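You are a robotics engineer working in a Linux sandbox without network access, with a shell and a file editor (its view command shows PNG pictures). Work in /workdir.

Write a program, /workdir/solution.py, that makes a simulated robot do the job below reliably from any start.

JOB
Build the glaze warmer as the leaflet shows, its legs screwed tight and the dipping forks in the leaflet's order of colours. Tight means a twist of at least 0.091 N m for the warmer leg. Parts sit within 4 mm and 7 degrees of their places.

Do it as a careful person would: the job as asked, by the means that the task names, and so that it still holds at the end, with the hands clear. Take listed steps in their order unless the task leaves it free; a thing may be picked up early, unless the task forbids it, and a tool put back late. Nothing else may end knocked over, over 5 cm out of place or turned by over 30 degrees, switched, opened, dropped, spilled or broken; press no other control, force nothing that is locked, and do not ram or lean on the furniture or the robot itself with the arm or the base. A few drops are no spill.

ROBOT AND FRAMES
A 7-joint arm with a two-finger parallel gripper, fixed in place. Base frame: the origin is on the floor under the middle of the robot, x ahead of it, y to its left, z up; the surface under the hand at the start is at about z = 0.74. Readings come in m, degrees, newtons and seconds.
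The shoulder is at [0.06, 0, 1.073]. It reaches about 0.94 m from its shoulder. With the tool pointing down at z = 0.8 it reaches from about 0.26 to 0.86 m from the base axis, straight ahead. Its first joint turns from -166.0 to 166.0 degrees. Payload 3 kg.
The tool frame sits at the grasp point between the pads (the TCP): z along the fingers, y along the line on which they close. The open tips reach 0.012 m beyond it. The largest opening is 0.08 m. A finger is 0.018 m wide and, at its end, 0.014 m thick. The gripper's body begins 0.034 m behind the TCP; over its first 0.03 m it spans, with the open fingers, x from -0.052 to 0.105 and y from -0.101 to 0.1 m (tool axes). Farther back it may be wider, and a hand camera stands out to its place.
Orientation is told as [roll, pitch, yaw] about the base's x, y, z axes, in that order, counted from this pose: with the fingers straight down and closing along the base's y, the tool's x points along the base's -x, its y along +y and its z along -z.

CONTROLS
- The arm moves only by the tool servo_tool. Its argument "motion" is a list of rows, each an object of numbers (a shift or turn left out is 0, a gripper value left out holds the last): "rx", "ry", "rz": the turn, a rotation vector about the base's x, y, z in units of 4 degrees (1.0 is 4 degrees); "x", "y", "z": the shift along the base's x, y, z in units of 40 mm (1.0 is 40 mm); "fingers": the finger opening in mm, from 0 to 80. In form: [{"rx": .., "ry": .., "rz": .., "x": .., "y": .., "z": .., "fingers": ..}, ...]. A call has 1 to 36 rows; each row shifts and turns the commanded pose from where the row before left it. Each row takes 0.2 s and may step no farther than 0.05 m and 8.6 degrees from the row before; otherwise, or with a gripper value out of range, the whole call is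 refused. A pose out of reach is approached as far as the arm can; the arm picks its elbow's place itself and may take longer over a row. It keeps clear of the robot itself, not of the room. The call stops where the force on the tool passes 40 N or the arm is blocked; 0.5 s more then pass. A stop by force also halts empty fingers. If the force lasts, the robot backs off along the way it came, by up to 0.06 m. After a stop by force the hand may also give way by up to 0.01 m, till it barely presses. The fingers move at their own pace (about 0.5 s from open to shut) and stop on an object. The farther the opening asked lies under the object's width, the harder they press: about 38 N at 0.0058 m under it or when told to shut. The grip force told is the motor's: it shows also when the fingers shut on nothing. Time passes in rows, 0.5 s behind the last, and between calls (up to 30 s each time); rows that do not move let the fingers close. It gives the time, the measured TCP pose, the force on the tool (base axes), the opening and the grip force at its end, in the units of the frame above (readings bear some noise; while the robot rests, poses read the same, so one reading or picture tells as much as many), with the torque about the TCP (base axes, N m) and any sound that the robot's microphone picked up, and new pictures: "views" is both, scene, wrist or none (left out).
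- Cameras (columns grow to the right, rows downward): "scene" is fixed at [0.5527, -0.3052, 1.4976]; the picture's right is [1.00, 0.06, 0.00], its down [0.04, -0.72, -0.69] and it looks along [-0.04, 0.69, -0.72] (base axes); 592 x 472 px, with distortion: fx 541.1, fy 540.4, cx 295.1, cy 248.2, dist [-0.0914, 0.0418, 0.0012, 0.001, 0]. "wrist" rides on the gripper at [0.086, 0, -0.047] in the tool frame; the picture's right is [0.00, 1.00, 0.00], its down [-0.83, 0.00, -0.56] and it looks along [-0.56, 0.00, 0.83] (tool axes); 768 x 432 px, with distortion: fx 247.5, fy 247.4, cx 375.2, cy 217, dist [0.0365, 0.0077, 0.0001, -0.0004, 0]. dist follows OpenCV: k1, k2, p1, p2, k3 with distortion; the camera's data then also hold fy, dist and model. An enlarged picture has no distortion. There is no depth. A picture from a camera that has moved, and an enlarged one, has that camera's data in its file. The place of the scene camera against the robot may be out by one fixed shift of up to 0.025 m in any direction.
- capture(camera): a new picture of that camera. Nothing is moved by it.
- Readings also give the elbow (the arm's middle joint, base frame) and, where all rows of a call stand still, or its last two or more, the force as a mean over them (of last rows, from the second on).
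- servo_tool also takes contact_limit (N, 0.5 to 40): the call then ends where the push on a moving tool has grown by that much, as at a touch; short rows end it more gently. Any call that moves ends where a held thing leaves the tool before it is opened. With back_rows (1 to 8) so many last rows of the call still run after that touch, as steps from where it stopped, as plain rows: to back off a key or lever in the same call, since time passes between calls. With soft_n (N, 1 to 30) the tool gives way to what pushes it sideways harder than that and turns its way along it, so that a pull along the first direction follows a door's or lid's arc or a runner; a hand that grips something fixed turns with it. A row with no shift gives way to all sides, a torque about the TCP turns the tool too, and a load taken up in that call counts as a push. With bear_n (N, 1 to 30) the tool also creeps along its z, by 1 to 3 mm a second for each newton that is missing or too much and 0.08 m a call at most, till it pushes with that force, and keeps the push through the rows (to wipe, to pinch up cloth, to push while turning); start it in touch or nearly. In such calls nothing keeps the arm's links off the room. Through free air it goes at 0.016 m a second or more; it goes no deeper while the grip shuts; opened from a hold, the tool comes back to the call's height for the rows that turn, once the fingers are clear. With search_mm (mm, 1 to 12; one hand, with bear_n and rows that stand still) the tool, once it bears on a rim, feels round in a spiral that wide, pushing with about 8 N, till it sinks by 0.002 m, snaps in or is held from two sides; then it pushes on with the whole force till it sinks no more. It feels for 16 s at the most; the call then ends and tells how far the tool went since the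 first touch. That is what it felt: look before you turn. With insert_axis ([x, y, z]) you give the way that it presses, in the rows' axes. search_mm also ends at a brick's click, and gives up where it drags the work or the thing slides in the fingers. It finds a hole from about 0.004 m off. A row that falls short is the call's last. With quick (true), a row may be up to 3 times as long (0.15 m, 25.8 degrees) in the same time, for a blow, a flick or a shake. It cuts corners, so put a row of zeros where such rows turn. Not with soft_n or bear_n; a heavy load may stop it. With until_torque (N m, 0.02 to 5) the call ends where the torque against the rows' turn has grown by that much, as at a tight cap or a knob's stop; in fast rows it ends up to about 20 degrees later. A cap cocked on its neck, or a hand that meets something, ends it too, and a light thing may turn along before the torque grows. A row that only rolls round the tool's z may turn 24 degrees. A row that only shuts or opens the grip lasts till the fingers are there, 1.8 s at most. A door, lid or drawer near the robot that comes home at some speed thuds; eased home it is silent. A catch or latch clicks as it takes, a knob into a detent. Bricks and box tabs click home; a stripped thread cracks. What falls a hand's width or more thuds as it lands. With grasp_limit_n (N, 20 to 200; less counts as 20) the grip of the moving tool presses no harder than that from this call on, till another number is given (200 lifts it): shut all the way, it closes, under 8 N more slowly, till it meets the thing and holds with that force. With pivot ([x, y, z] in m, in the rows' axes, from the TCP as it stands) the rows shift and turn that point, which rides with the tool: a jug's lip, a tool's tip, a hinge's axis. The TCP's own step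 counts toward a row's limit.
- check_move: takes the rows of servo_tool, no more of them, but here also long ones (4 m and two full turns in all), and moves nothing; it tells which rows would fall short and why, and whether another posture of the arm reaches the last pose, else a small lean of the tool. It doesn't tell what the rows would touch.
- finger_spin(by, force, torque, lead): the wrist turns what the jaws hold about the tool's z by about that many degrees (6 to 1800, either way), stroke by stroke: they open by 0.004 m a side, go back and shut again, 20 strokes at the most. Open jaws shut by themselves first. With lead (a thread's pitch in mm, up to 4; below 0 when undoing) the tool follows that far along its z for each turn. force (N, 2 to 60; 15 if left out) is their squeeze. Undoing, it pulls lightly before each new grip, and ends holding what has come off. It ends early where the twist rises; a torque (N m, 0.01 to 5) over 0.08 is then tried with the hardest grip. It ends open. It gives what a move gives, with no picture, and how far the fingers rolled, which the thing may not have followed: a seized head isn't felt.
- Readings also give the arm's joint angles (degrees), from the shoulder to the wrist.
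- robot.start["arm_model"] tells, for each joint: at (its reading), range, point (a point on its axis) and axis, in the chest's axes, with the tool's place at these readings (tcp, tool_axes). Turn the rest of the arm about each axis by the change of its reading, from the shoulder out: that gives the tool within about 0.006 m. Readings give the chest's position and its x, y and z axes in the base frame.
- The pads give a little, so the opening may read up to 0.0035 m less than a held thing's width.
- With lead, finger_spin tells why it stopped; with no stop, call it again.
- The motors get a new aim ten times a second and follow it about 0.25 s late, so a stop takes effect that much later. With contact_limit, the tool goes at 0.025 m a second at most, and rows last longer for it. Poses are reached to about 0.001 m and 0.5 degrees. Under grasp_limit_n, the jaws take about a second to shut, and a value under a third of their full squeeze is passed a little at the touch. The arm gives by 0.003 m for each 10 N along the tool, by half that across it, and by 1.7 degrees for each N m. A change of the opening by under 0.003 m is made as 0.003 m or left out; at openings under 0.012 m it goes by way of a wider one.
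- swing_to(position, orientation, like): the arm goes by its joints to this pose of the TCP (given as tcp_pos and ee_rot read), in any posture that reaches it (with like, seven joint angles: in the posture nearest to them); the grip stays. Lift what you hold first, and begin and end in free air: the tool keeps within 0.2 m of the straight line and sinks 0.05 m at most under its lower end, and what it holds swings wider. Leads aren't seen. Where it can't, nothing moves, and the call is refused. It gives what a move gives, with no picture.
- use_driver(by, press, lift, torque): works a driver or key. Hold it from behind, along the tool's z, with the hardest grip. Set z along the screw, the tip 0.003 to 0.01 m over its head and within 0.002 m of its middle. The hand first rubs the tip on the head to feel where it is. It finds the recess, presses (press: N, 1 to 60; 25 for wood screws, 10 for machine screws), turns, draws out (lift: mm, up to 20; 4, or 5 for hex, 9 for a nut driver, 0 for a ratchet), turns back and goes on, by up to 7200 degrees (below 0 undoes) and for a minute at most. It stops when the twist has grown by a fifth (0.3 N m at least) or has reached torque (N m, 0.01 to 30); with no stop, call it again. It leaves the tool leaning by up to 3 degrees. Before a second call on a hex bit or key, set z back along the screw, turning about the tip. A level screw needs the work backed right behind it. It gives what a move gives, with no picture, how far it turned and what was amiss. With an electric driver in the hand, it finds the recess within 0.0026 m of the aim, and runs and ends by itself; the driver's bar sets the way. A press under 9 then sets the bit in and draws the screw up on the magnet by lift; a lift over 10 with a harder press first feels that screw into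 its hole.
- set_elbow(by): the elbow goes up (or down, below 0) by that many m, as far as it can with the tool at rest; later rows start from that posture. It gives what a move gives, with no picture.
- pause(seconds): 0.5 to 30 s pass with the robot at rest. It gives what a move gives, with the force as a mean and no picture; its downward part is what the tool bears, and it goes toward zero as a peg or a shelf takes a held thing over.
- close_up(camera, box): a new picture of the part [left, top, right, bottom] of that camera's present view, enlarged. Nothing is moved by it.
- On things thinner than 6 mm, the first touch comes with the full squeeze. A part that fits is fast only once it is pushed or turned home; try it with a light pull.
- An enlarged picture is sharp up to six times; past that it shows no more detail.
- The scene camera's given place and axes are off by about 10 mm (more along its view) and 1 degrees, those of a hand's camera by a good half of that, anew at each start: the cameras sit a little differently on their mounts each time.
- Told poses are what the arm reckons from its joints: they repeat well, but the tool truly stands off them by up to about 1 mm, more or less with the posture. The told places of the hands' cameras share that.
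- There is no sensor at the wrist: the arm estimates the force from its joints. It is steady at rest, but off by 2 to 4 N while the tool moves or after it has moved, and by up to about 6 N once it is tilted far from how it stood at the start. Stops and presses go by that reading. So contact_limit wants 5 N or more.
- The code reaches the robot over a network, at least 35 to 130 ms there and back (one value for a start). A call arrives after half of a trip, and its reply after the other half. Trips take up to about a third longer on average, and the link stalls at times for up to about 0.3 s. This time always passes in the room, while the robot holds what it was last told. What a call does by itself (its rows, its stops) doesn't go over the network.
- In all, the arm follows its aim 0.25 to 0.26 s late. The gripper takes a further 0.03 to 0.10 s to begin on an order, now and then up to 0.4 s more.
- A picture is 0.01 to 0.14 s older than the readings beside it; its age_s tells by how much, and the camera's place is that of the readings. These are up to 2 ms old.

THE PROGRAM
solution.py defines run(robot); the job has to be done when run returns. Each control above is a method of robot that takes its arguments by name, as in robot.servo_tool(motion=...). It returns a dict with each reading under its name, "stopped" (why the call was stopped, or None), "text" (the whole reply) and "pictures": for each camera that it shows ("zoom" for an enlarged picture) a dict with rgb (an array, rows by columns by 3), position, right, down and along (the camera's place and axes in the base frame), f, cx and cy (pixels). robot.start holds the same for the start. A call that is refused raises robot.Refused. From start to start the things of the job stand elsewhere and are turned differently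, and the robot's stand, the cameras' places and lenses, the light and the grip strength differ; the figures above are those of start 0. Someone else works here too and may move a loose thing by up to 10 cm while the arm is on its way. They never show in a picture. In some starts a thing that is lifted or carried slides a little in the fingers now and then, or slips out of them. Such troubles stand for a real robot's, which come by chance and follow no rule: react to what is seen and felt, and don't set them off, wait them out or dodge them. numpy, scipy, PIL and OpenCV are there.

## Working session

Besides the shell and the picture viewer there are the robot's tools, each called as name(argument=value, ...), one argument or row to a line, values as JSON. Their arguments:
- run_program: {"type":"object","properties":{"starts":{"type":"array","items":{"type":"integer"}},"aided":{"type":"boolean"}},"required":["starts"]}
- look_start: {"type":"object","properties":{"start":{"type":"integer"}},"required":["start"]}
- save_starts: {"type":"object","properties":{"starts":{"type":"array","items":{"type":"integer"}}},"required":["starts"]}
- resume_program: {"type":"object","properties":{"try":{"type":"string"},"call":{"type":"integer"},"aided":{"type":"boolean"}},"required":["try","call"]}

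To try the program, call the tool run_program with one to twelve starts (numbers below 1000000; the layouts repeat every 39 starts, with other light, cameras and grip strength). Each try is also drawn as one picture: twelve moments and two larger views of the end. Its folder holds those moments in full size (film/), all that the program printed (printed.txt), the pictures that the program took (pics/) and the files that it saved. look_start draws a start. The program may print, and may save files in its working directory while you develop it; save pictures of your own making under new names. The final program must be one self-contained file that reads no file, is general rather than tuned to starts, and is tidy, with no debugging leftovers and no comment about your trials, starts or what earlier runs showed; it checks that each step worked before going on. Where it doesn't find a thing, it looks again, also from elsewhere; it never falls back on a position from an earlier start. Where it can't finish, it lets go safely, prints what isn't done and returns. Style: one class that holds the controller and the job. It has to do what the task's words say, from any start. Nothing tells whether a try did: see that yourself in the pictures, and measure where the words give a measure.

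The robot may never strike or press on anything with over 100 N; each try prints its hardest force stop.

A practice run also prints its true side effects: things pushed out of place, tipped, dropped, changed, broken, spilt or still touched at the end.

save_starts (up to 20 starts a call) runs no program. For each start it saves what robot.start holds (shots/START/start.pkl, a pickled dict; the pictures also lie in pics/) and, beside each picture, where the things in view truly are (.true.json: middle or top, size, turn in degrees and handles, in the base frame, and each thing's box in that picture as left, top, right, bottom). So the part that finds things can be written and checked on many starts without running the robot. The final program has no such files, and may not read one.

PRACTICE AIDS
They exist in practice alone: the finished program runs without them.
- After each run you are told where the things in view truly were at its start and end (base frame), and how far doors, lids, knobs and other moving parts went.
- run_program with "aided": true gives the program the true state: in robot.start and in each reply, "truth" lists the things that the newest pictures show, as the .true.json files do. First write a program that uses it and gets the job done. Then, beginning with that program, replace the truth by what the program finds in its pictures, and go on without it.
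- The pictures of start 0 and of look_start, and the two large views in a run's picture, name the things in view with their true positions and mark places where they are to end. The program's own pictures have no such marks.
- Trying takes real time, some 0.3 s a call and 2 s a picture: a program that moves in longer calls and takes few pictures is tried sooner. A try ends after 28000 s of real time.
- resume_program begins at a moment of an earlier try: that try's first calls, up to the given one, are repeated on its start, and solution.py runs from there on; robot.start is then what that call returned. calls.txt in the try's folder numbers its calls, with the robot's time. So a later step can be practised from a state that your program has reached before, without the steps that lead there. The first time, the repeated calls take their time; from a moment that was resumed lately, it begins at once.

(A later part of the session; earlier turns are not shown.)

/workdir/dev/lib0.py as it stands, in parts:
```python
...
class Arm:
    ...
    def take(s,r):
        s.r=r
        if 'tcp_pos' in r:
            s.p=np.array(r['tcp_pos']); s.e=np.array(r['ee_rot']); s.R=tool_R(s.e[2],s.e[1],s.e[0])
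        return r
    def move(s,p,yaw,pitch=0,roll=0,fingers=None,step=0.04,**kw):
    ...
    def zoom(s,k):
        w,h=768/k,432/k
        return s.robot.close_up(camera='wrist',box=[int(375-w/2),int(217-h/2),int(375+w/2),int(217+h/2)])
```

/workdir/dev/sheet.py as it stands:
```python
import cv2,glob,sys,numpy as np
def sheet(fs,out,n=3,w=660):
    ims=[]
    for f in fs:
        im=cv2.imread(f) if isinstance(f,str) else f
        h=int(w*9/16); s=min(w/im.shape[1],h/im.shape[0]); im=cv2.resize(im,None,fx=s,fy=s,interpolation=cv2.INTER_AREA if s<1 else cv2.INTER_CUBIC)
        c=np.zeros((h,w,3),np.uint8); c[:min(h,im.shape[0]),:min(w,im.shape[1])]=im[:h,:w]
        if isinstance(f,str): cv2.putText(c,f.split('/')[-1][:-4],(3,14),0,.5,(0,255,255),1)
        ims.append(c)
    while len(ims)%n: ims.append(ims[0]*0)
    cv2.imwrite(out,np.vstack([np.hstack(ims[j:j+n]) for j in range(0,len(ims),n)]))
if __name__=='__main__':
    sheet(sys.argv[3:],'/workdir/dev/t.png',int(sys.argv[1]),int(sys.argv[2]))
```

View /workdir/dev/t.png

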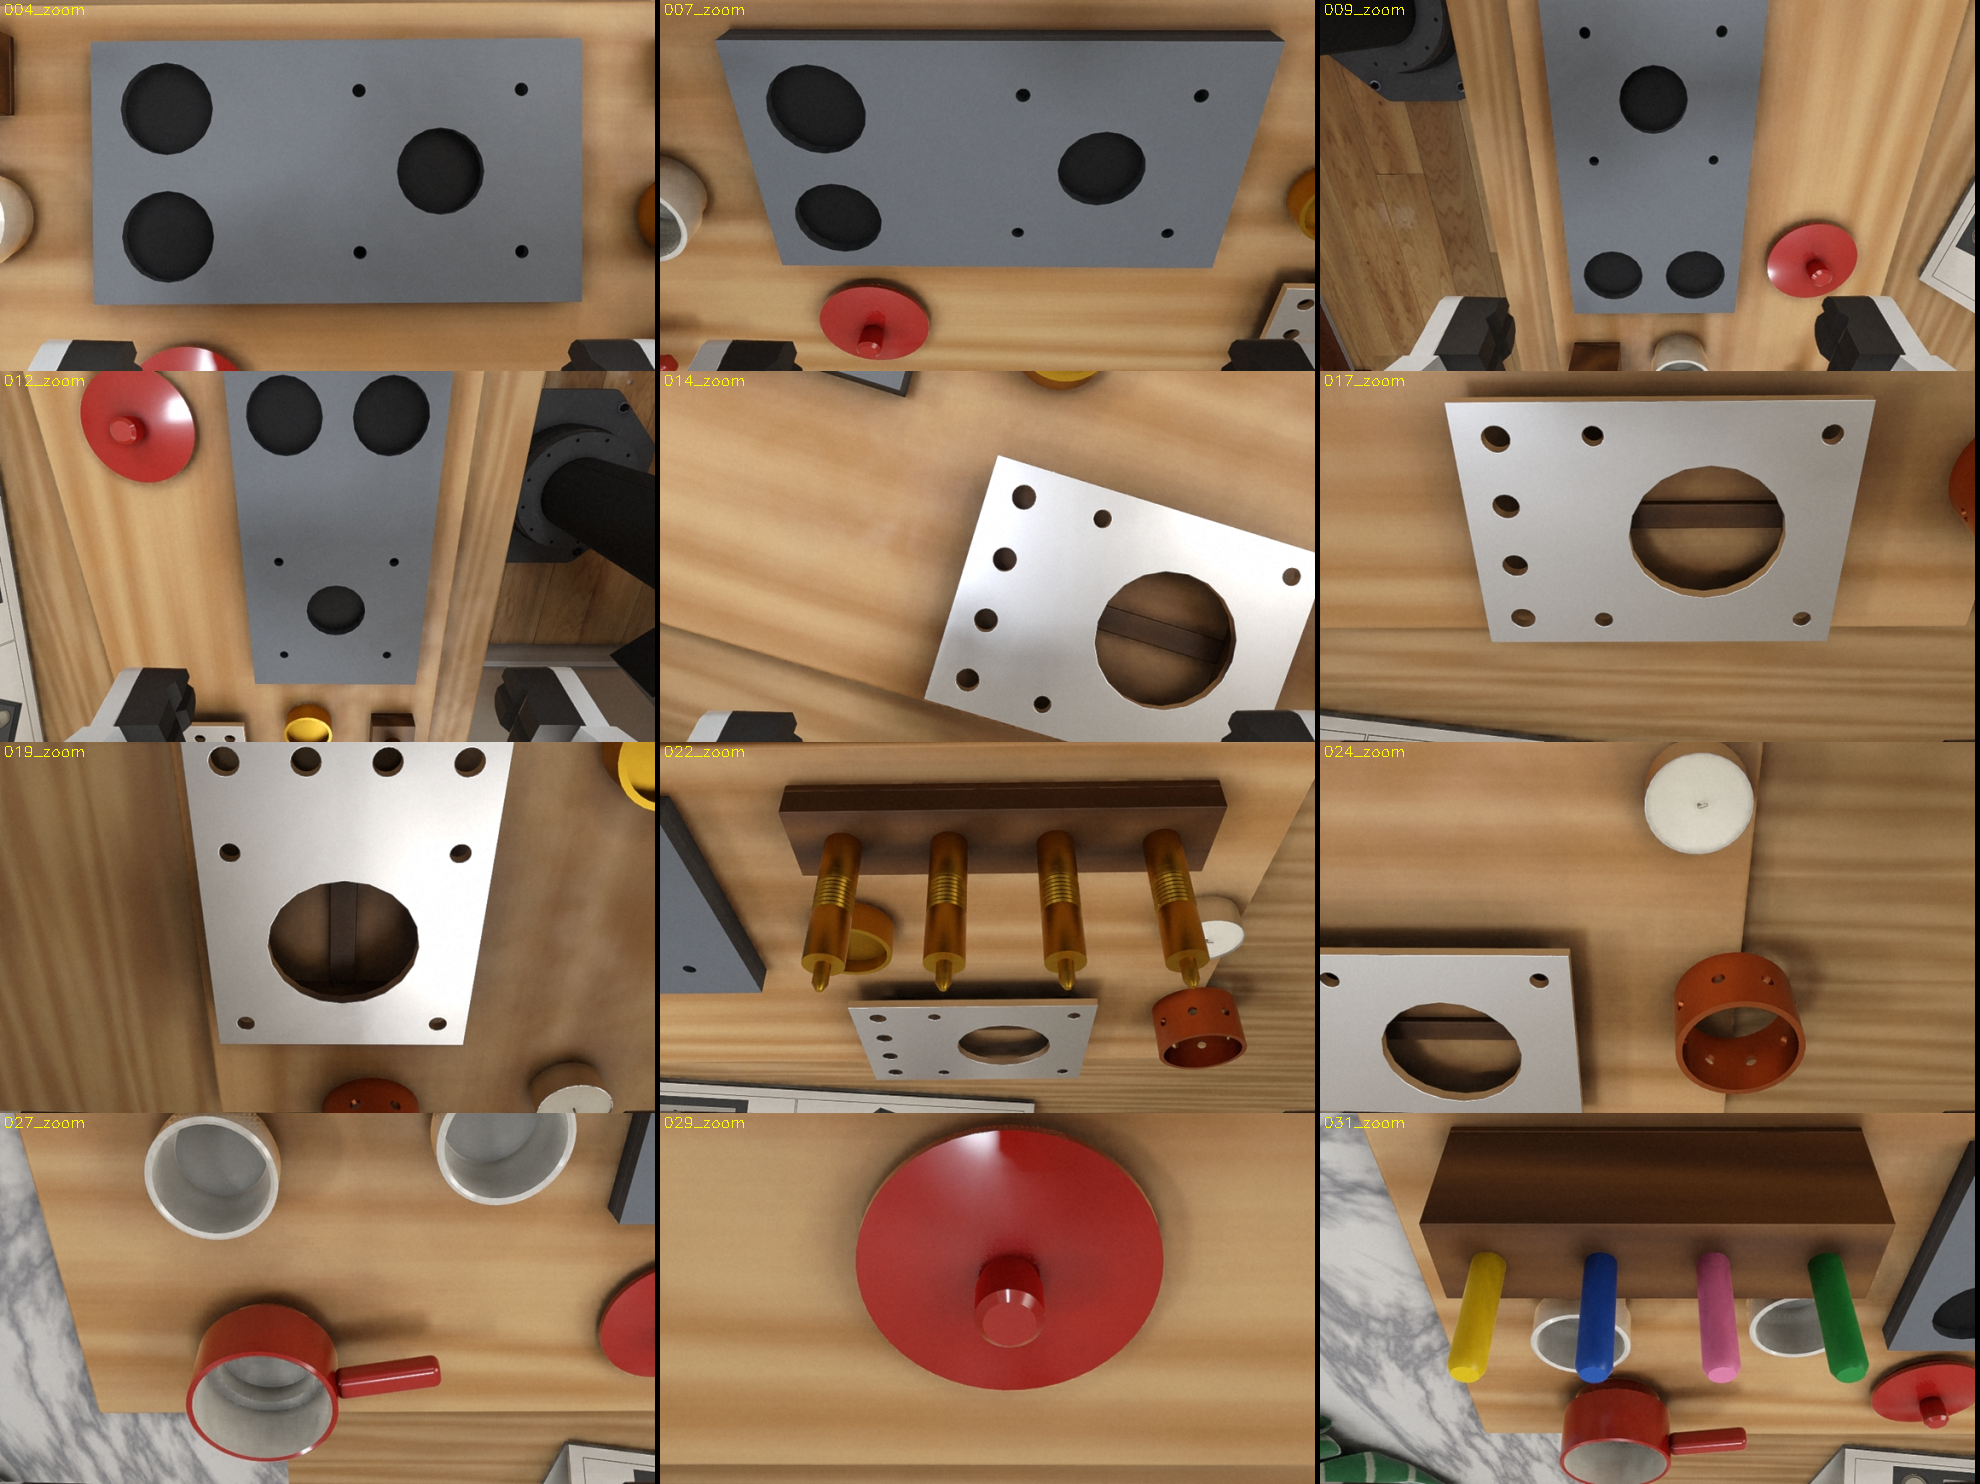

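View /workdir/runs/005_start0/film.png

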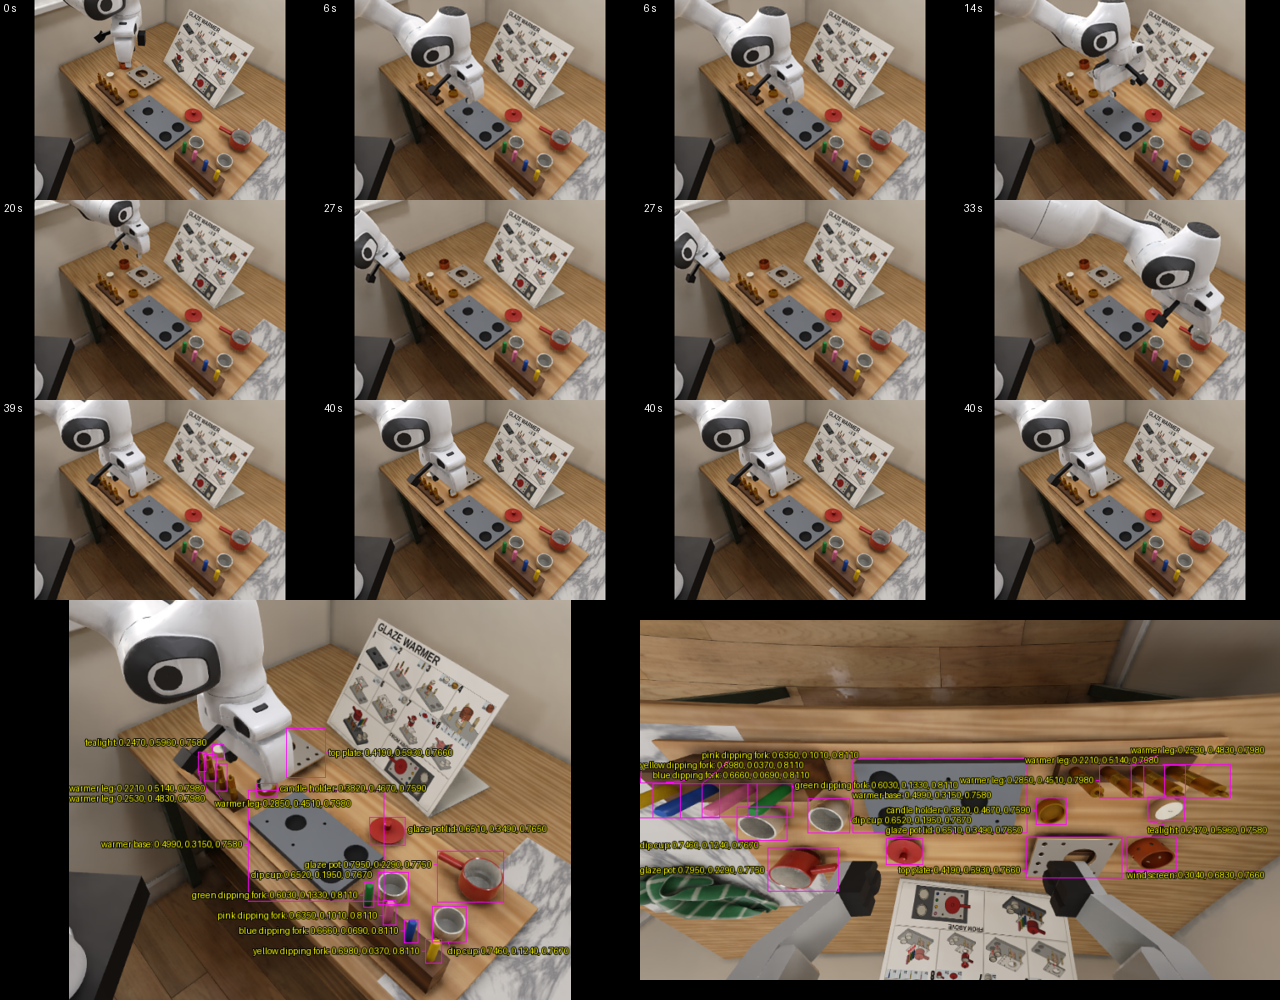

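```bash
cd /workdir; cat > dev/vis0.py <<'E'
import numpy as np, cv2, json, glob
from scipy.spatial.transform import Rotation as Rot
from scipy.optimize import least_squares
def loadpic(f):
    d=json.load(open(f[:-4]+'.json')); d['rgb']=cv2.imread(f)[:,:,::-1].copy(); return d
class View:
    def __init__(s,pic,corr=None):
        s.rgb=pic['rgb']; s.p0=np.array(pic['position'],float)
        A=np.array([pic['right'],pic['down'],pic['along']],float).T
        u,_,vt=np.linalg.svd(A); s.A0=u@vt
        s.f=np.array([pic['f'],pic.get('fy',pic['f'])]); s.c=np.array([pic['cx'],pic['cy']])
        s.dist=np.array(pic.get('dist',np.zeros(5)),float)
        s.set(np.zeros(6) if corr is None else corr)
        s.im=cv2.GaussianBlur(np.sqrt(s.rgb.astype(np.float32))*16,(0,0),0.8)
    def set(s,corr):
        s.p=s.p0+s.A0@corr[:3]; s.A=s.A0@Rot.from_rotvec(corr[3:6]).as_matrix()
    def px(s,P):
        q=(np.asarray(P)-s.p)@s.A; z=np.maximum(q[...,2],1e-3); x=q[...,0]/z; y=q[...,1]/z
        k1,k2,p1,p2,_=s.dist; r=x*x+y*y; g=1+k1*r+k2*r*r
        return np.stack([x*g+2*p1*x*y+p2*(r+2*x*x),y*g+p1*(r+2*y*y)+2*p2*x*y],-1)*s.f+s.c
    def ray(s,uv):
        K=np.array([[s.f[0],0,s.c[0]],[0,s.f[1],s.c[1]],[0,0,1]])
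        n=cv2.undistortPoints(np.array(uv,float).reshape(-1,1,2),K,s.dist).reshape(-1,2)
        return np.c_[n,np.ones(len(n))]@s.A.T
    def hit(s,uv,z):
        d=s.ray(uv); return s.p+d*((z-s.p[2])/d[:,2])[:,None]
    def ortho(s,o,ex,ey,w,h,res):
        X,Y=np.meshgrid((np.arange(int(w/res))+.5)*res-w/2,h/2-(np.arange(int(h/res))+.5)*res)
        uv=s.px(np.array(o)+X[...,None]*ex+Y[...,None]*ey).astype(np.float32)
        return cv2.remap(s.rgb,uv[...,0],uv[...,1],cv2.INTER_LINEAR)
    def edges(s,P,T,L):
        a=s.px(P); t=s.px(P+T*1e-4)-a; t/=np.linalg.norm(t,axis=1)[:,None]+1e-12; n=np.c_[t[:,1],-t[:,0]]
        k=np.arange(-L-1,L+1.01,.5); uv=(a[:,None]+n[:,None]*k[None,:,None]).astype(np.float32)
        pr=cv2.remap(s.im,uv[...,0],uv[...,1],cv2.INTER_CUBIC,borderMode=cv2.BORDER_REPLICATE)
        g=np.linalg.norm(pr[:,2:]-pr[:,:-2],axis=2); kk=k[1:-1]
        i=np.argmax(g[:,1:-1],1)+1; r=np.arange(len(P)); g0,g1,g2=g[r,i-1],g[r,i],g[r,i+1]
        off=kk[i]+.5*np.clip(.5*(g0-g2)/np.minimum(g0-2*g1+g2,-1e-6),-1,1)
        H,W=s.rgb.shape[:2]; ok=(a[:,0]>L)&(a[:,0]<W-L)&(a[:,1]>L)&(a[:,1]<H-L)&(g1>4)&(g1>=g0)&(g1>=g2)
        return a+n*off[:,None],n,ok
def circ(c,r,n=40):
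    a=np.arange(n)*2*np.pi/n; u=np.c_[np.cos(a),np.sin(a),0*a]
    return np.array(c)+r*u,np.c_[-u[:,1],u[:,0],0*a]
def rect(w,h,z,n=20):
    t=np.linspace(-.45,.45,n);o=np.ones(n);P=[];T=[]
    for sg in(1,-1):
        P+=[np.c_[t*w,o*sg*h/2,o*z],np.c_[o*sg*w/2,t*h,o*z]];T+=[np.c_[o,0*o,0*o],np.c_[0*o,o,0*o]]
    return np.vstack(P),np.vstack(T)
def cat(l): return np.vstack([a for a,b in l]),np.vstack([b for a,b in l])
def place(m,x,y,z,yaw):
    R=Rot.from_euler('z',yaw).as_matrix(); return m[0]@R.T+[x,y,z],m[1]@R.T
def fit(views,model,x0,Ls,setcam=None,prior=None):
    x=np.array(x0,float)
    for L in Ls:
        if setcam: setcam(x)
        E=[v.edges(*model(x,v),L) for v in views]
        def res(x):
            if setcam: setcam(x)
            return np.concatenate([((v.px(model(x,v)[0])-e)*n).sum(1)[ok] for v,(e,n,ok) in zip(views,E)]+([prior(x)] if prior else []))
        r=least_squares(res,x,loss='cauchy',f_scale=max(.5,L/6),x_scale=1e-3,diff_step=None); x=r.x
    if setcam: setcam(x)
    return x,r.fun
def draw(v,P,col=(0,255,0),im=None):
    im=v.rgb[:,:,::-1].copy() if im is None else im
    for u in v.px(P):
        if np.all(np.abs(u)<5000): cv2.circle(im,(int(round(u[0]*16)),int(round(u[1]*16))),12,col,-1,shift=4)
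    return im
E
cat > dev/m1.py <<'E'
from vis0 import *
from sheet import sheet
np.set_printoptions(suppress=True,precision=2,linewidth=150)
D='/workdir/runs/005_start0/pics/'
V=[View(loadpic(D+f'{i:03d}_zoom.png')) for i in (4,7,9,12)]
def base(g):
    cx,h,rh,rc,ux,uy,ru=g
    return cat([circ([cx,0,0],rc)]+[circ([cx+a*h,b*h,0],rh,16) for a in(-1,1) for b in(-1,1)]+[circ([ux,b*uy,0],ru) for b in(-1,1)])
g0=np.array([-.055,.043,.0035,.023,.09,.034,.024])
def sc(x):
    for v in V: v.set(x[4:10])
x,r=fit(V,lambda x,v:place(base(g0),*x[:4]),[.499,.315,.766,-np.pi/4,0,0,0,0,0,0],[30,25,15,8,4],sc)
print(x*1000,np.median(np.abs(r)))
x,r=fit(V,lambda x,v:place(base([-.055,*x[10:]]),*x[:4]),np.r_[x,g0[1:]],[4,3,3],sc)
print(x*1000,np.degrees(x[3]),np.median(np.abs(r)))
np.save('/workdir/dev/corr0.npy',x[4:10])
for v in V:
    y,r=fit([v],lambda y,v:place(base([-.055,*x[10:]]),*y),x[:4],[3,3]); print((y-x[:4])*1000,np.median(np.abs(r)))
y,r=fit(V[:1],lambda y,v:place(rect(y[4],y[5],0),*y[:2],x[2],y[3]),np.r_[x[:4],.26,.14],[5,3]);print(y*1000)
V2=[View(loadpic(D+f'{i:03d}_zoom.png'),x[4:10]) for i in (14,17,19)]
def plate(g):
    cx,h,rh,rc,ux,u1,u2,ru=g
    return cat([circ([cx,0,0],rc)]+[circ([cx+a*h,b*h,0],rh,16) for a in(-1,1) for b in(-1,1)]+[circ([ux,b,0],ru,16) for b in(-u2,-u1,u1,u2)]+[rect(.15,.112,0)])
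g1=[-.019,.043,.004,.031,.062,.014,.042,.005]
p,r=fit(V2,lambda y,v:place(plate(g1),*y[:4]),[.419,.593,.769,-np.pi/4],[15,10])
p,r=fit(V2,lambda y,v:place(plate(y[4:]),*y[:4]),np.r_[p,g1],[10,8,5,3,2]);print(p*1000,np.median(np.abs(r)))
sheet([draw(v,place(base([-.055,*x[10:]]),*x[:4])[0]) for v in V[:2]]+[draw(v,place(plate(p[4:]),*p[:4])[0]) for v in V2[:2]],'/workdir/dev/t.png',2,768)
E
cd dev; python3 m1.py
```

```text
[ 497.83  313.35  765.86 -783.32   -5.09    3.17   -3.13  -11.2    -0.62   -0.39] 0.30830426764305746
[ 482.14  328.19  765.05 -781.8    -6.5     5.37 -114.01   -9.15   -1.46   -1.91   59.95    4.66   31.9   147.09   47.35   33.67] -44.793907638745516 0.17941419463461553
[ 0.08 -0.05  0.28 -0.06] 0.23459543838256108
[ 0.02  0.07 -0.07  0.66] 0.19555756772686061
[ 0.03 -0.04 -0.3   0.55] 0.13934150844583593
[-0.01  0.02 -0.01 -1.29] 0.17341786283296062
[ 583.11  250.25  751.06 -990.91    7.93   48.12]
[ 427.19  591.99  765.75 -780.98  -20.59   45.34    6.01   30.14   65.18   14.61   43.47   10.47] 0.4494070043358036
```

View /workdir/dev/t.png

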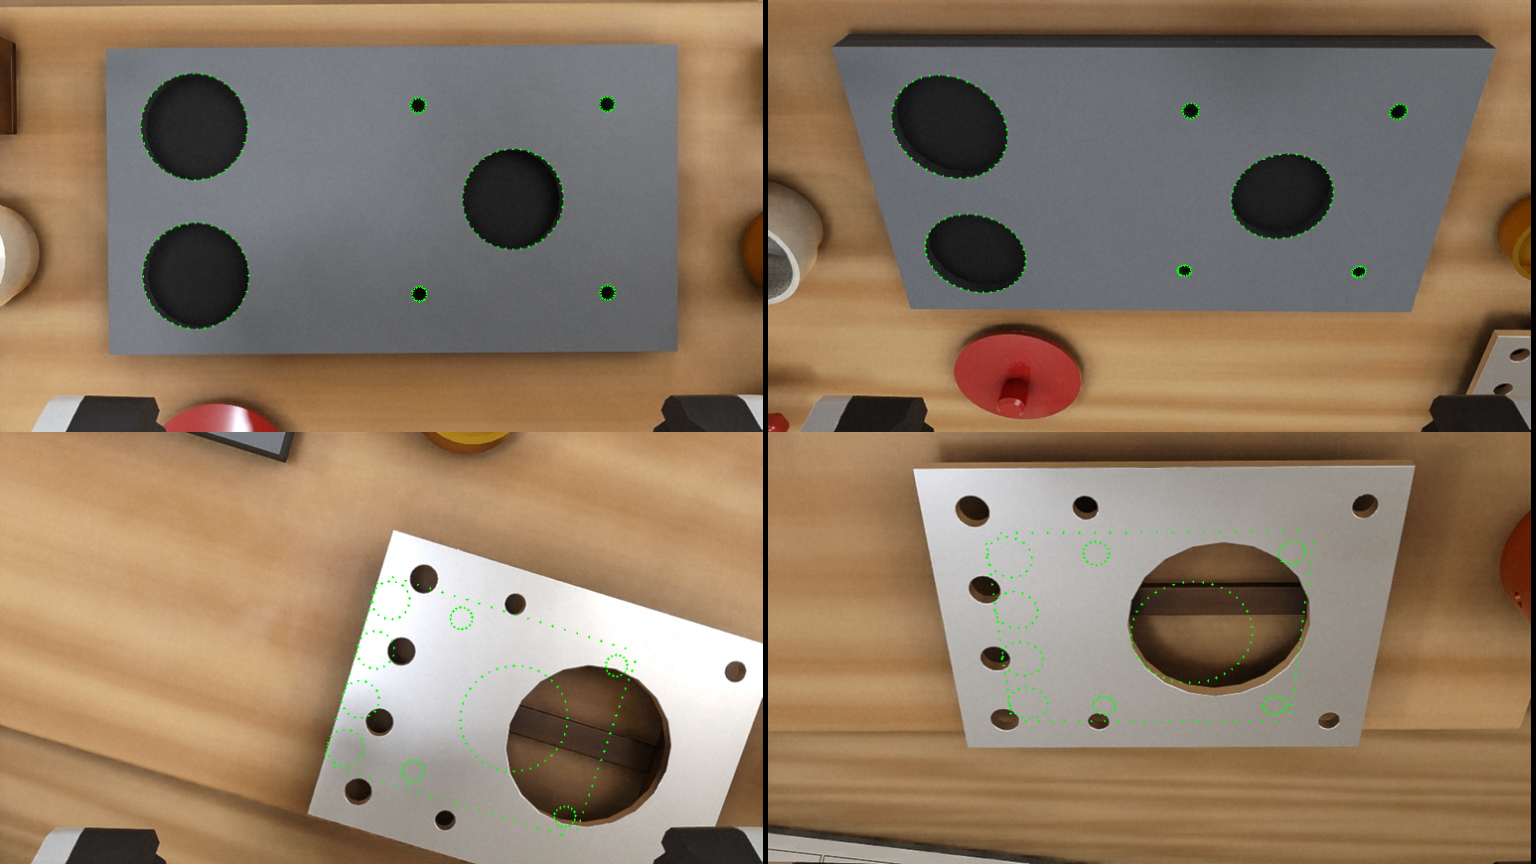

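```bash
cd /workdir/dev; python3 - <<'E'
s=open('m1.py').read()
s=s.replace("for b in(-1,1)])\ng0","for b in(-1,1)]+[rect(.26,.14,0)])\ng0")
s=s.replace("base([-.055,*x[10:]])","base(x[10:])").replace("np.r_[x,g0[1:]]","np.r_[x,g0]").replace("[30,25,15,8,4]","[30,25,15,8,6]").replace("[4,3,3],sc","[6,4,3,3],sc")
s=s.replace("y,r=fit(V[:1]","#")
open('m1.py','w').write(s)
E
python3 m1.py
```

```text
[ 497.79  313.33  765.85 -783.99   -4.44    3.32   -3.22  -10.52   -2.87   -0.01] 0.2688280495606156
[ 497.79  313.35  765.86 -784.39   -4.19    3.32   -3.27  -10.52   -3.72    0.24  -54.98   43.01    3.34   22.89   90.07   33.98   24.18] -44.94204832026517 0.2179483839983692
[0.03 0.03 0.05 0.23] 0.17610420593639392
[-0.01  0.06  0.1   0.53] 0.16334101139024038
[-0.12 -0.15 -0.33  0.22] 0.1581535067035259
[ 0.08 -0.16 -0.2  -1.6 ] 0.17352704572167785
[ 418.03  591.8   768.   -782.57  -18.83   43.21    3.83   30.88   59.73   14.09   42.22    5.14] 0.46271714641347983
```

View /workdir/dev/t.png

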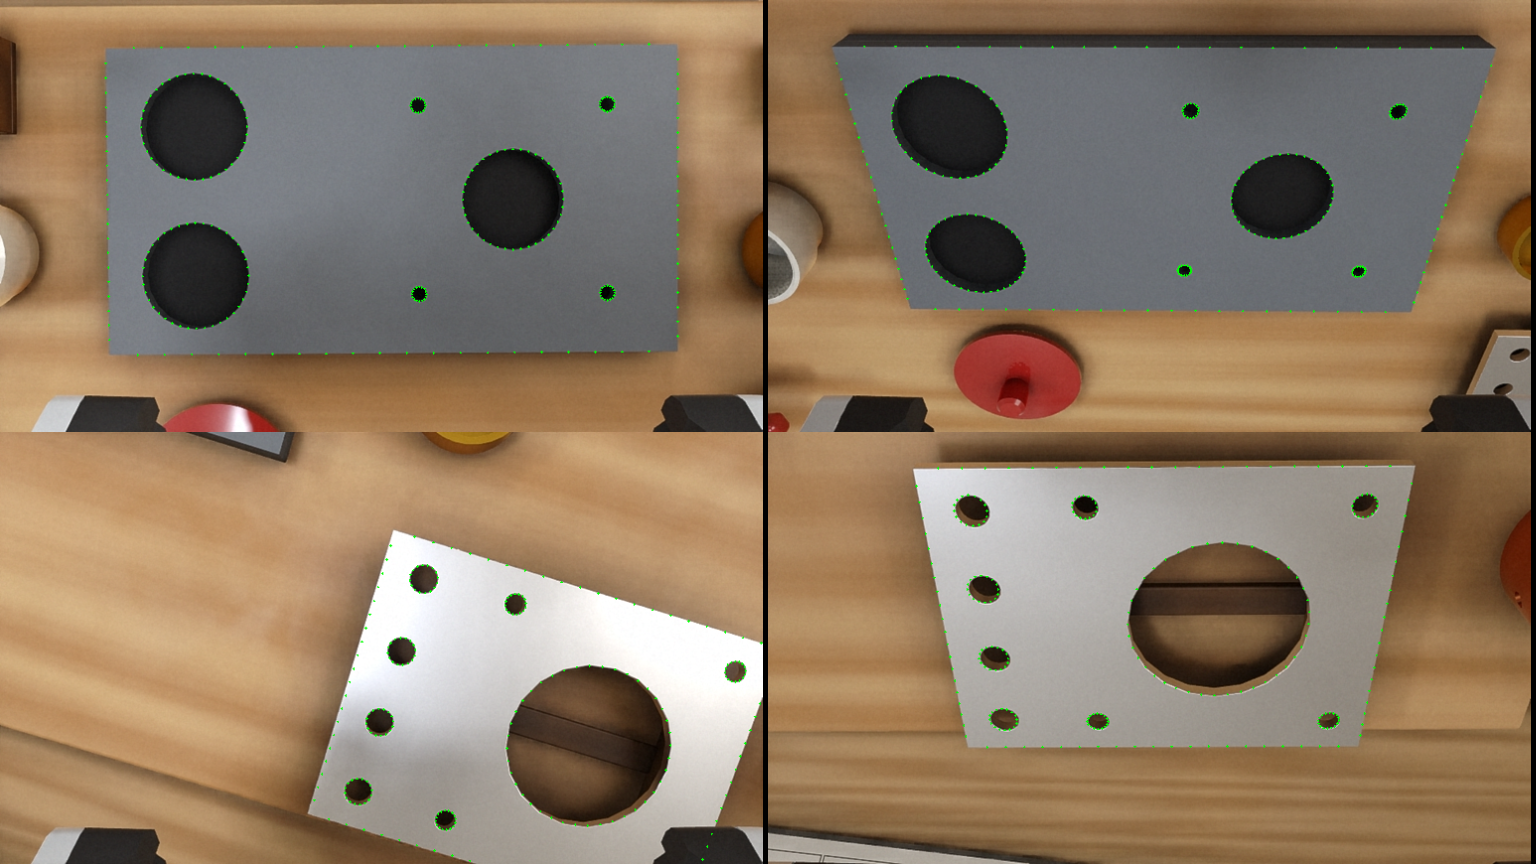

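```bash
cd /workdir; cat dev/lib0.py > solution.py; cat >> solution.py <<'E'
def run(robot):
    a=Arm(robot)
    sc=robot.start['pictures']['scene']
    def shot():
        q=a.p-0.03*a.R[:,2]-sc['position']; u=sc['cx']+sc['f']*(q@sc['right'])/(q@sc['along']); v=sc['cy']+sc['f']*(q@sc['down'])/(q@sc['along'])
        robot.close_up(camera='scene',box=[int(u-100),int(v-80),int(u+100),int(v+80)]); print('POSE',a.p.tolist(),a.e.tolist())
    a.move([.5,.1,1.05],0)
    for i in range(4): a.move([.5,.1,1.05],0)
    a.move([.5,.1,1.05],0,0,-44); shot()
    a.move([.5,.1,1.05],90,44,0); shot()
    a.move([.5,.1,1.05],45,0,0)
    a.move([.45,.25,.95],45)
    for i in range(4): a.move([.45,.25,.95],45)
    for i in range(3):
        r=a.take(robot.servo_tool(motion=[dict(x=0.)])); print(r['tcp_pos'],r['ee_rot'],r['clock'])
    for i in range(5):
        r=a.take(robot.servo_tool(motion=[dict(x=0.0003/.04)])); print(r['tcp_pos'],r['ee_rot'])
    for i in range(5):
        r=a.take(robot.servo_tool(motion=[dict(y=-0.001/.04)])); print(r['tcp_pos'],r['ee_rot'])
    for i in range(5):
        r=a.take(robot.servo_tool(motion=[dict(z=-0.005/.04)])); print(r['tcp_pos'],r['ee_rot'])
    for w in (80,40,16,0):
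        r=a.take(robot.servo_tool(motion=[dict(fingers=w)],views='wrist')); print(r['gripper_width'],r['finger_force'],r['clock'])
        robot.close_up(camera='wrist',box=[220,257,530,432])
    print(robot.check_move(motion=[dict(x=10,y=3)]))
E
```

```text
(no output)
```

run_program(
  starts=[0],
)

```text
start 0: the program ran to its end; ended at 40 s after 42 calls; force stops 0; side effects: none; picture: runs/006_start0/film.png
truly, at the start (base frame, m): warmer base middle [0.499, 0.315, 0.758], turned -45.0 degrees; candle holder middle [0.382, 0.467, 0.759], turned -45.0 degrees; tealight middle [0.247, 0.596, 0.758], turned 162.0 degrees; wind screen middle [0.304, 0.683, 0.766], turned 21.0 degrees; top plate middle [0.419, 0.593, 0.766], turned -45.0 degrees; glaze pot middle [0.795, 0.229, 0.775], turned -35.0 degrees; glaze pot lid middle [0.651, 0.349, 0.765], turned 73.0 degrees; dip cup middle [0.652, 0.195, 0.767], turned -74.0 degrees; dip cup middle [0.746, 0.124, 0.767], turned -45.0 degrees; blue dipping fork middle [0.666, 0.069, 0.811], turned -45.0 degrees; green dipping fork middle [0.603, 0.133, 0.811], turned -45.0 degrees; yellow dipping fork middle [0.698, 0.037, 0.811], turned -45.0 degrees; pink dipping fork middle [0.635, 0.101, 0.811], turned -45.0 degrees; warmer leg middle [0.221, 0.514, 0.798], turned -45.0 degrees; warmer leg middle [0.253, 0.483, 0.798], turned -45.0 degrees; warmer leg middle [0.285, 0.451, 0.798], turned -45.0 degrees
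truly, at the end (base frame, m): warmer base middle [0.499, 0.315, 0.758], turned -45.0 degrees; candle holder middle [0.382, 0.467, 0.759], turned -45.0 degrees; tealight middle [0.247, 0.596, 0.758], turned 162.0 degrees; wind screen middle [0.304, 0.683, 0.766], turned 21.0 degrees; top plate middle [0.419, 0.593, 0.766], turned -45.0 degrees; glaze pot middle [0.795, 0.229, 0.775], turned -35.0 degrees; glaze pot lid middle [0.651, 0.349, 0.765], turned 73.0 degrees; dip cup middle [0.652, 0.195, 0.767], turned -74.0 degrees; dip cup middle [0.746, 0.124, 0.767], turned -45.0 degrees; blue dipping fork middle [0.666, 0.069, 0.811], turned -45.0 degrees; green dipping fork middle [0.603, 0.133, 0.811], turned -45.0 degrees; yellow dipping fork middle [0.698, 0.037, 0.811], turned -45.0 degrees; pink dipping fork middle [0.635, 0.101, 0.811], turned -45.0 degrees; warmer leg middle [0.221, 0.514, 0.798], turned -45.0 degrees; warmer leg middle [0.253, 0.483, 0.798], turned -45.0 degrees; warmer leg middle [0.285, 0.451, 0.798], turned -45.0 degrees
 0.1] [ 0.   0.1 -0.2] None [29.4, -15.7, -15.9, 138.5, -5.1, 56.9, 17.0] [0.7, -0.6, -0.9]
move [0.5  0.1  1.05] [-44.   0.   0.] -> [ 0.3 -0.5  0.2] [-43.8  -0.2  -0.1] None [29.4, -3.4, -1.4, 128.4, -38.3, 81.5, 43.2] [1.1, -0.7, 1.1]
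POSE [0.5003, 0.0995, 1.0502] [-43.8, -0.2, -0.1]
move [0.5  0.1  1.05] [ 0. 44. 90.] -> [0.5 0.2 0. ] [ 0.  44.1 90.1] None [32.3, -3.3, -4.1, 128.2, -38.5, 81.9, -46.8] [1.7, 1.4, 1.1]
POSE [0.5005, 0.1002, 1.05] [0.0, 44.1, 90.1]
move [0.5  0.1  1.05] [ 0.  0. 45.] -> [ 0.3  0.1 -0.5] [-0.1  0.2 45.1] None [29.6, -15.6, -16.1, 138.4, -5.3, 56.8, -28.2] [0.6, 0.5, -1.4]
move [0.45 0.25 0.95] [ 0.  0. 45.] -> [-0.2  0.7  0.2] [ 0.   0.  44.9] None [37.5, -3.7, -4.8, 142.9, -0.4, 40.8, -11.8] [1.2, 0.2, -0.2]
move [0.45 0.25 0.95] [ 0.  0. 45.] -> [-0.1 -0.8  0. ] [ 0.2 -0.1 44.9] None [37.5, -3.9, -4.9, 143.1, -0.2, 40.7, -12.2] [0.8, -0.1, -0.4]
move [0.45 0.25 0.95] [ 0.  0. 45.] -> [-0.3  0.1  0.2] [ 0.2 -0.1 44.9] None [37.5, -3.8, -4.9, 143.0, -0.2, 40.8, -12.1] [1.0, -0.2, -0.1]
move [0.45 0.25 0.95] [ 0.  0. 45.] -> [0.8 0.2 0.1] [-0.2  0.2 45.4] None [37.5, -3.5, -4.8, 142.6, -0.8, 41.1, -12.1] [0.1, 0.0, 0.1]
move [0.45 0.25 0.95] [ 0.  0. 45.] -> [-0.6  0.3  0. ] [-0.2 -0.5 44.9] None [37.5, -4.0, -4.8, 143.3, -0.6, 40.2, -11.7] [1.5, -0.3, -0.5]
[0.4495, 0.2504, 0.9501] [-0.2, -0.5, 44.9] 21.5
[0.4495, 0.2504, 0.9501] [-0.2, -0.5, 44.9] 22.3
[0.4495, 0.2504, 0.9501] [-0.2, -0.5, 44.9] 23.2
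[0.4495, 0.2504, 0.9501] [-0.2, -0.5, 44.9]
[0.4495, 0.2504, 0.9501] [-0.2, -0.5, 44.9]
[0.4506, 0.2502, 0.9501] [-0.2, -0.5, 44.9]
[0.4506, 0.2502, 0.9502] [-0.2, -0.5, 44.9]
[0.4506, 0.2502, 0.9502] [-0.2, -0.5, 44.9]
[0.4507, 0.2491, 0.9497] [-0.2, -0.5, 44.9]
[0.4508, 0.2481, 0.9501] [-0.2, -0.5, 44.9]
[0.4508, 0.2471, 0.9501] [-0.2, -0.5, 44.9]
[0.4507, 0.246, 0.9501] [-0.2, -0.5, 44.9]
[0.451, 0.2451, 0.9502] [-0.2, -0.5, 44.9]
[0.4511, 0.245, 0.9447] [-0.2, -0.5, 44.9]
[0.4512, 0.2451, 0.9401] [-0.2, -0.5, 44.9]
[0.4513, 0.2451, 0.9352] [-0.2, -0.5, 44.9]
[0.451, 0.245, 0.9299] [-0.2, -0.4, 44.9]
[0.4511, 0.2451, 0.9247] [-0.2, -0.5, 44.9]
0.0801 0.0 36.5
0.04 0.0 37.7
0.0161 0.1 38.9
0.0 29.5 40.1
{'stopped': None, 'text': 'would fall short: row 1 (row 1: the arm is stretched; short by 0.066 m and 0.0 degrees; no clear posture reaches the last pose from here)', 'would fall short': 'row 1 (row 1: the arm is stretched; short by 0.066 m and 0.0 degrees; no clear posture reaches the last pose from here)', 'pictures': {}}
```

```bash
cd /workdir; head -8 runs/006_start0/printed.txt; ls runs/006_start0/pics | grep png | tr '\n' ' '; cd dev; cat > m2.py <<'E'
from vis0 import *
from sheet import sheet
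import re
D='/workdir/runs/006_start0/pics/'
fs=sorted(glob.glob(D+'*zoom.png'))
poses=[eval(l[5:].replace('] [','],[')) for l in open(D+'../printed.txt') if l.startswith('POSE')]
out=[]
for f,(p,e),ax in zip(fs[:2],poses,(0,1)):
    v=View(loadpic(f)); R=Rot.from_euler('xyz',e,degrees=True).as_matrix()@np.diag([-1,1,-1])
    im=v.ortho(np.array(p)-.04*R[:,2],R[:,ax],-R[:,2],.26,.16,.0003)[:,:,::-1].copy()
    for k in range(-12,13,2):
        x=int((k*.01+.13)/.0003); cv2.line(im,(x,0),(x,600),(0,255,0),1); cv2.putText(im,str(k*10),(x,12),0,.4,(0,255,255))
    for k in range(-2,12,2):
        y=int((.12-k*.01)/.0003); cv2.line(im,(0,y),(900,y),(0,255,0),1); cv2.putText(im,str(k*10),(0,y),0,.4,(0,255,255))
    out.append(im)
sheet(out+fs[2:],'/workdir/dev/t.png',2,900)
E
python3 m2.py
```

```text
move [0.5  0.1  1.05] [0. 0. 0.] -> [-0.1 -0.3  0.2] [ 0.1  0.1 -0.1] None [29.4, -15.7, -16.1, 138.4, -4.9, 56.9, 16.7] [0.2, 0.9, 0.1]
move [0.5  0.1  1.05] [0. 0. 0.] -> [-0.1  0.1 -0.1] [-0.1  0.1 -0.2] None [29.4, -15.7, -15.9, 138.4, -5.1, 56.9, 17.0] [0.4, 0.9, 0.0]
move [0.5  0.1  1.05] [0. 0. 0.] -> [-0.1  0.2 -0.1] [-0.1  0.1  0.3] None [29.5, -15.7, -16.0, 138.4, -5.1, 56.9, 16.5] [0.3, 0.5, 0.0]
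move [0.5  0.1  1.05] [0. 0. 0.] -> [0.7 0.2 0. ] [ 0.  -0.4  0.3] None [29.4, -15.8, -15.9, 138.7, -5.3, 56.3, 16.6] [0.9, 0.3, -0.6]
move [0.5  0.1  1.05] [0. 0. 0.] -> [-0.5  0.1  0.1] [ 0.   0.1 -0.2] None [29.4, -15.7, -15.9, 138.5, -5.1, 56.9, 17.0] [0.7, -0.6, -0.9]
move [0.5  0.1  1.05] [-44.   0.   0.] -> [ 0.3 -0.5  0.2] [-43.8  -0.2  -0.1] None [29.4, -3.4, -1.4, 128.4, -38.3, 81.5, 43.2] [1.1, -0.7, 1.1]
POSE [0.5003, 0.0995, 1.0502] [-43.8, -0.2, -0.1]
move [0.5  0.1  1.05] [ 0. 44. 90.] -> [0.5 0.2 0. ] [ 0.  44.1 90.1] None [32.3, -3.3, -4.1, 128.2, -38.5, 81.9, -46.8] [1.7, 1.4, 1.1]
000_scene.png 000_wrist.png 008_zoom.png 011_zoom.png 040_wrist.png 041_zoom.png 042_wrist.png 043_zoom.png 044_wrist.png 045_zoom.png 046_wrist.png 047_zoom.png 
```

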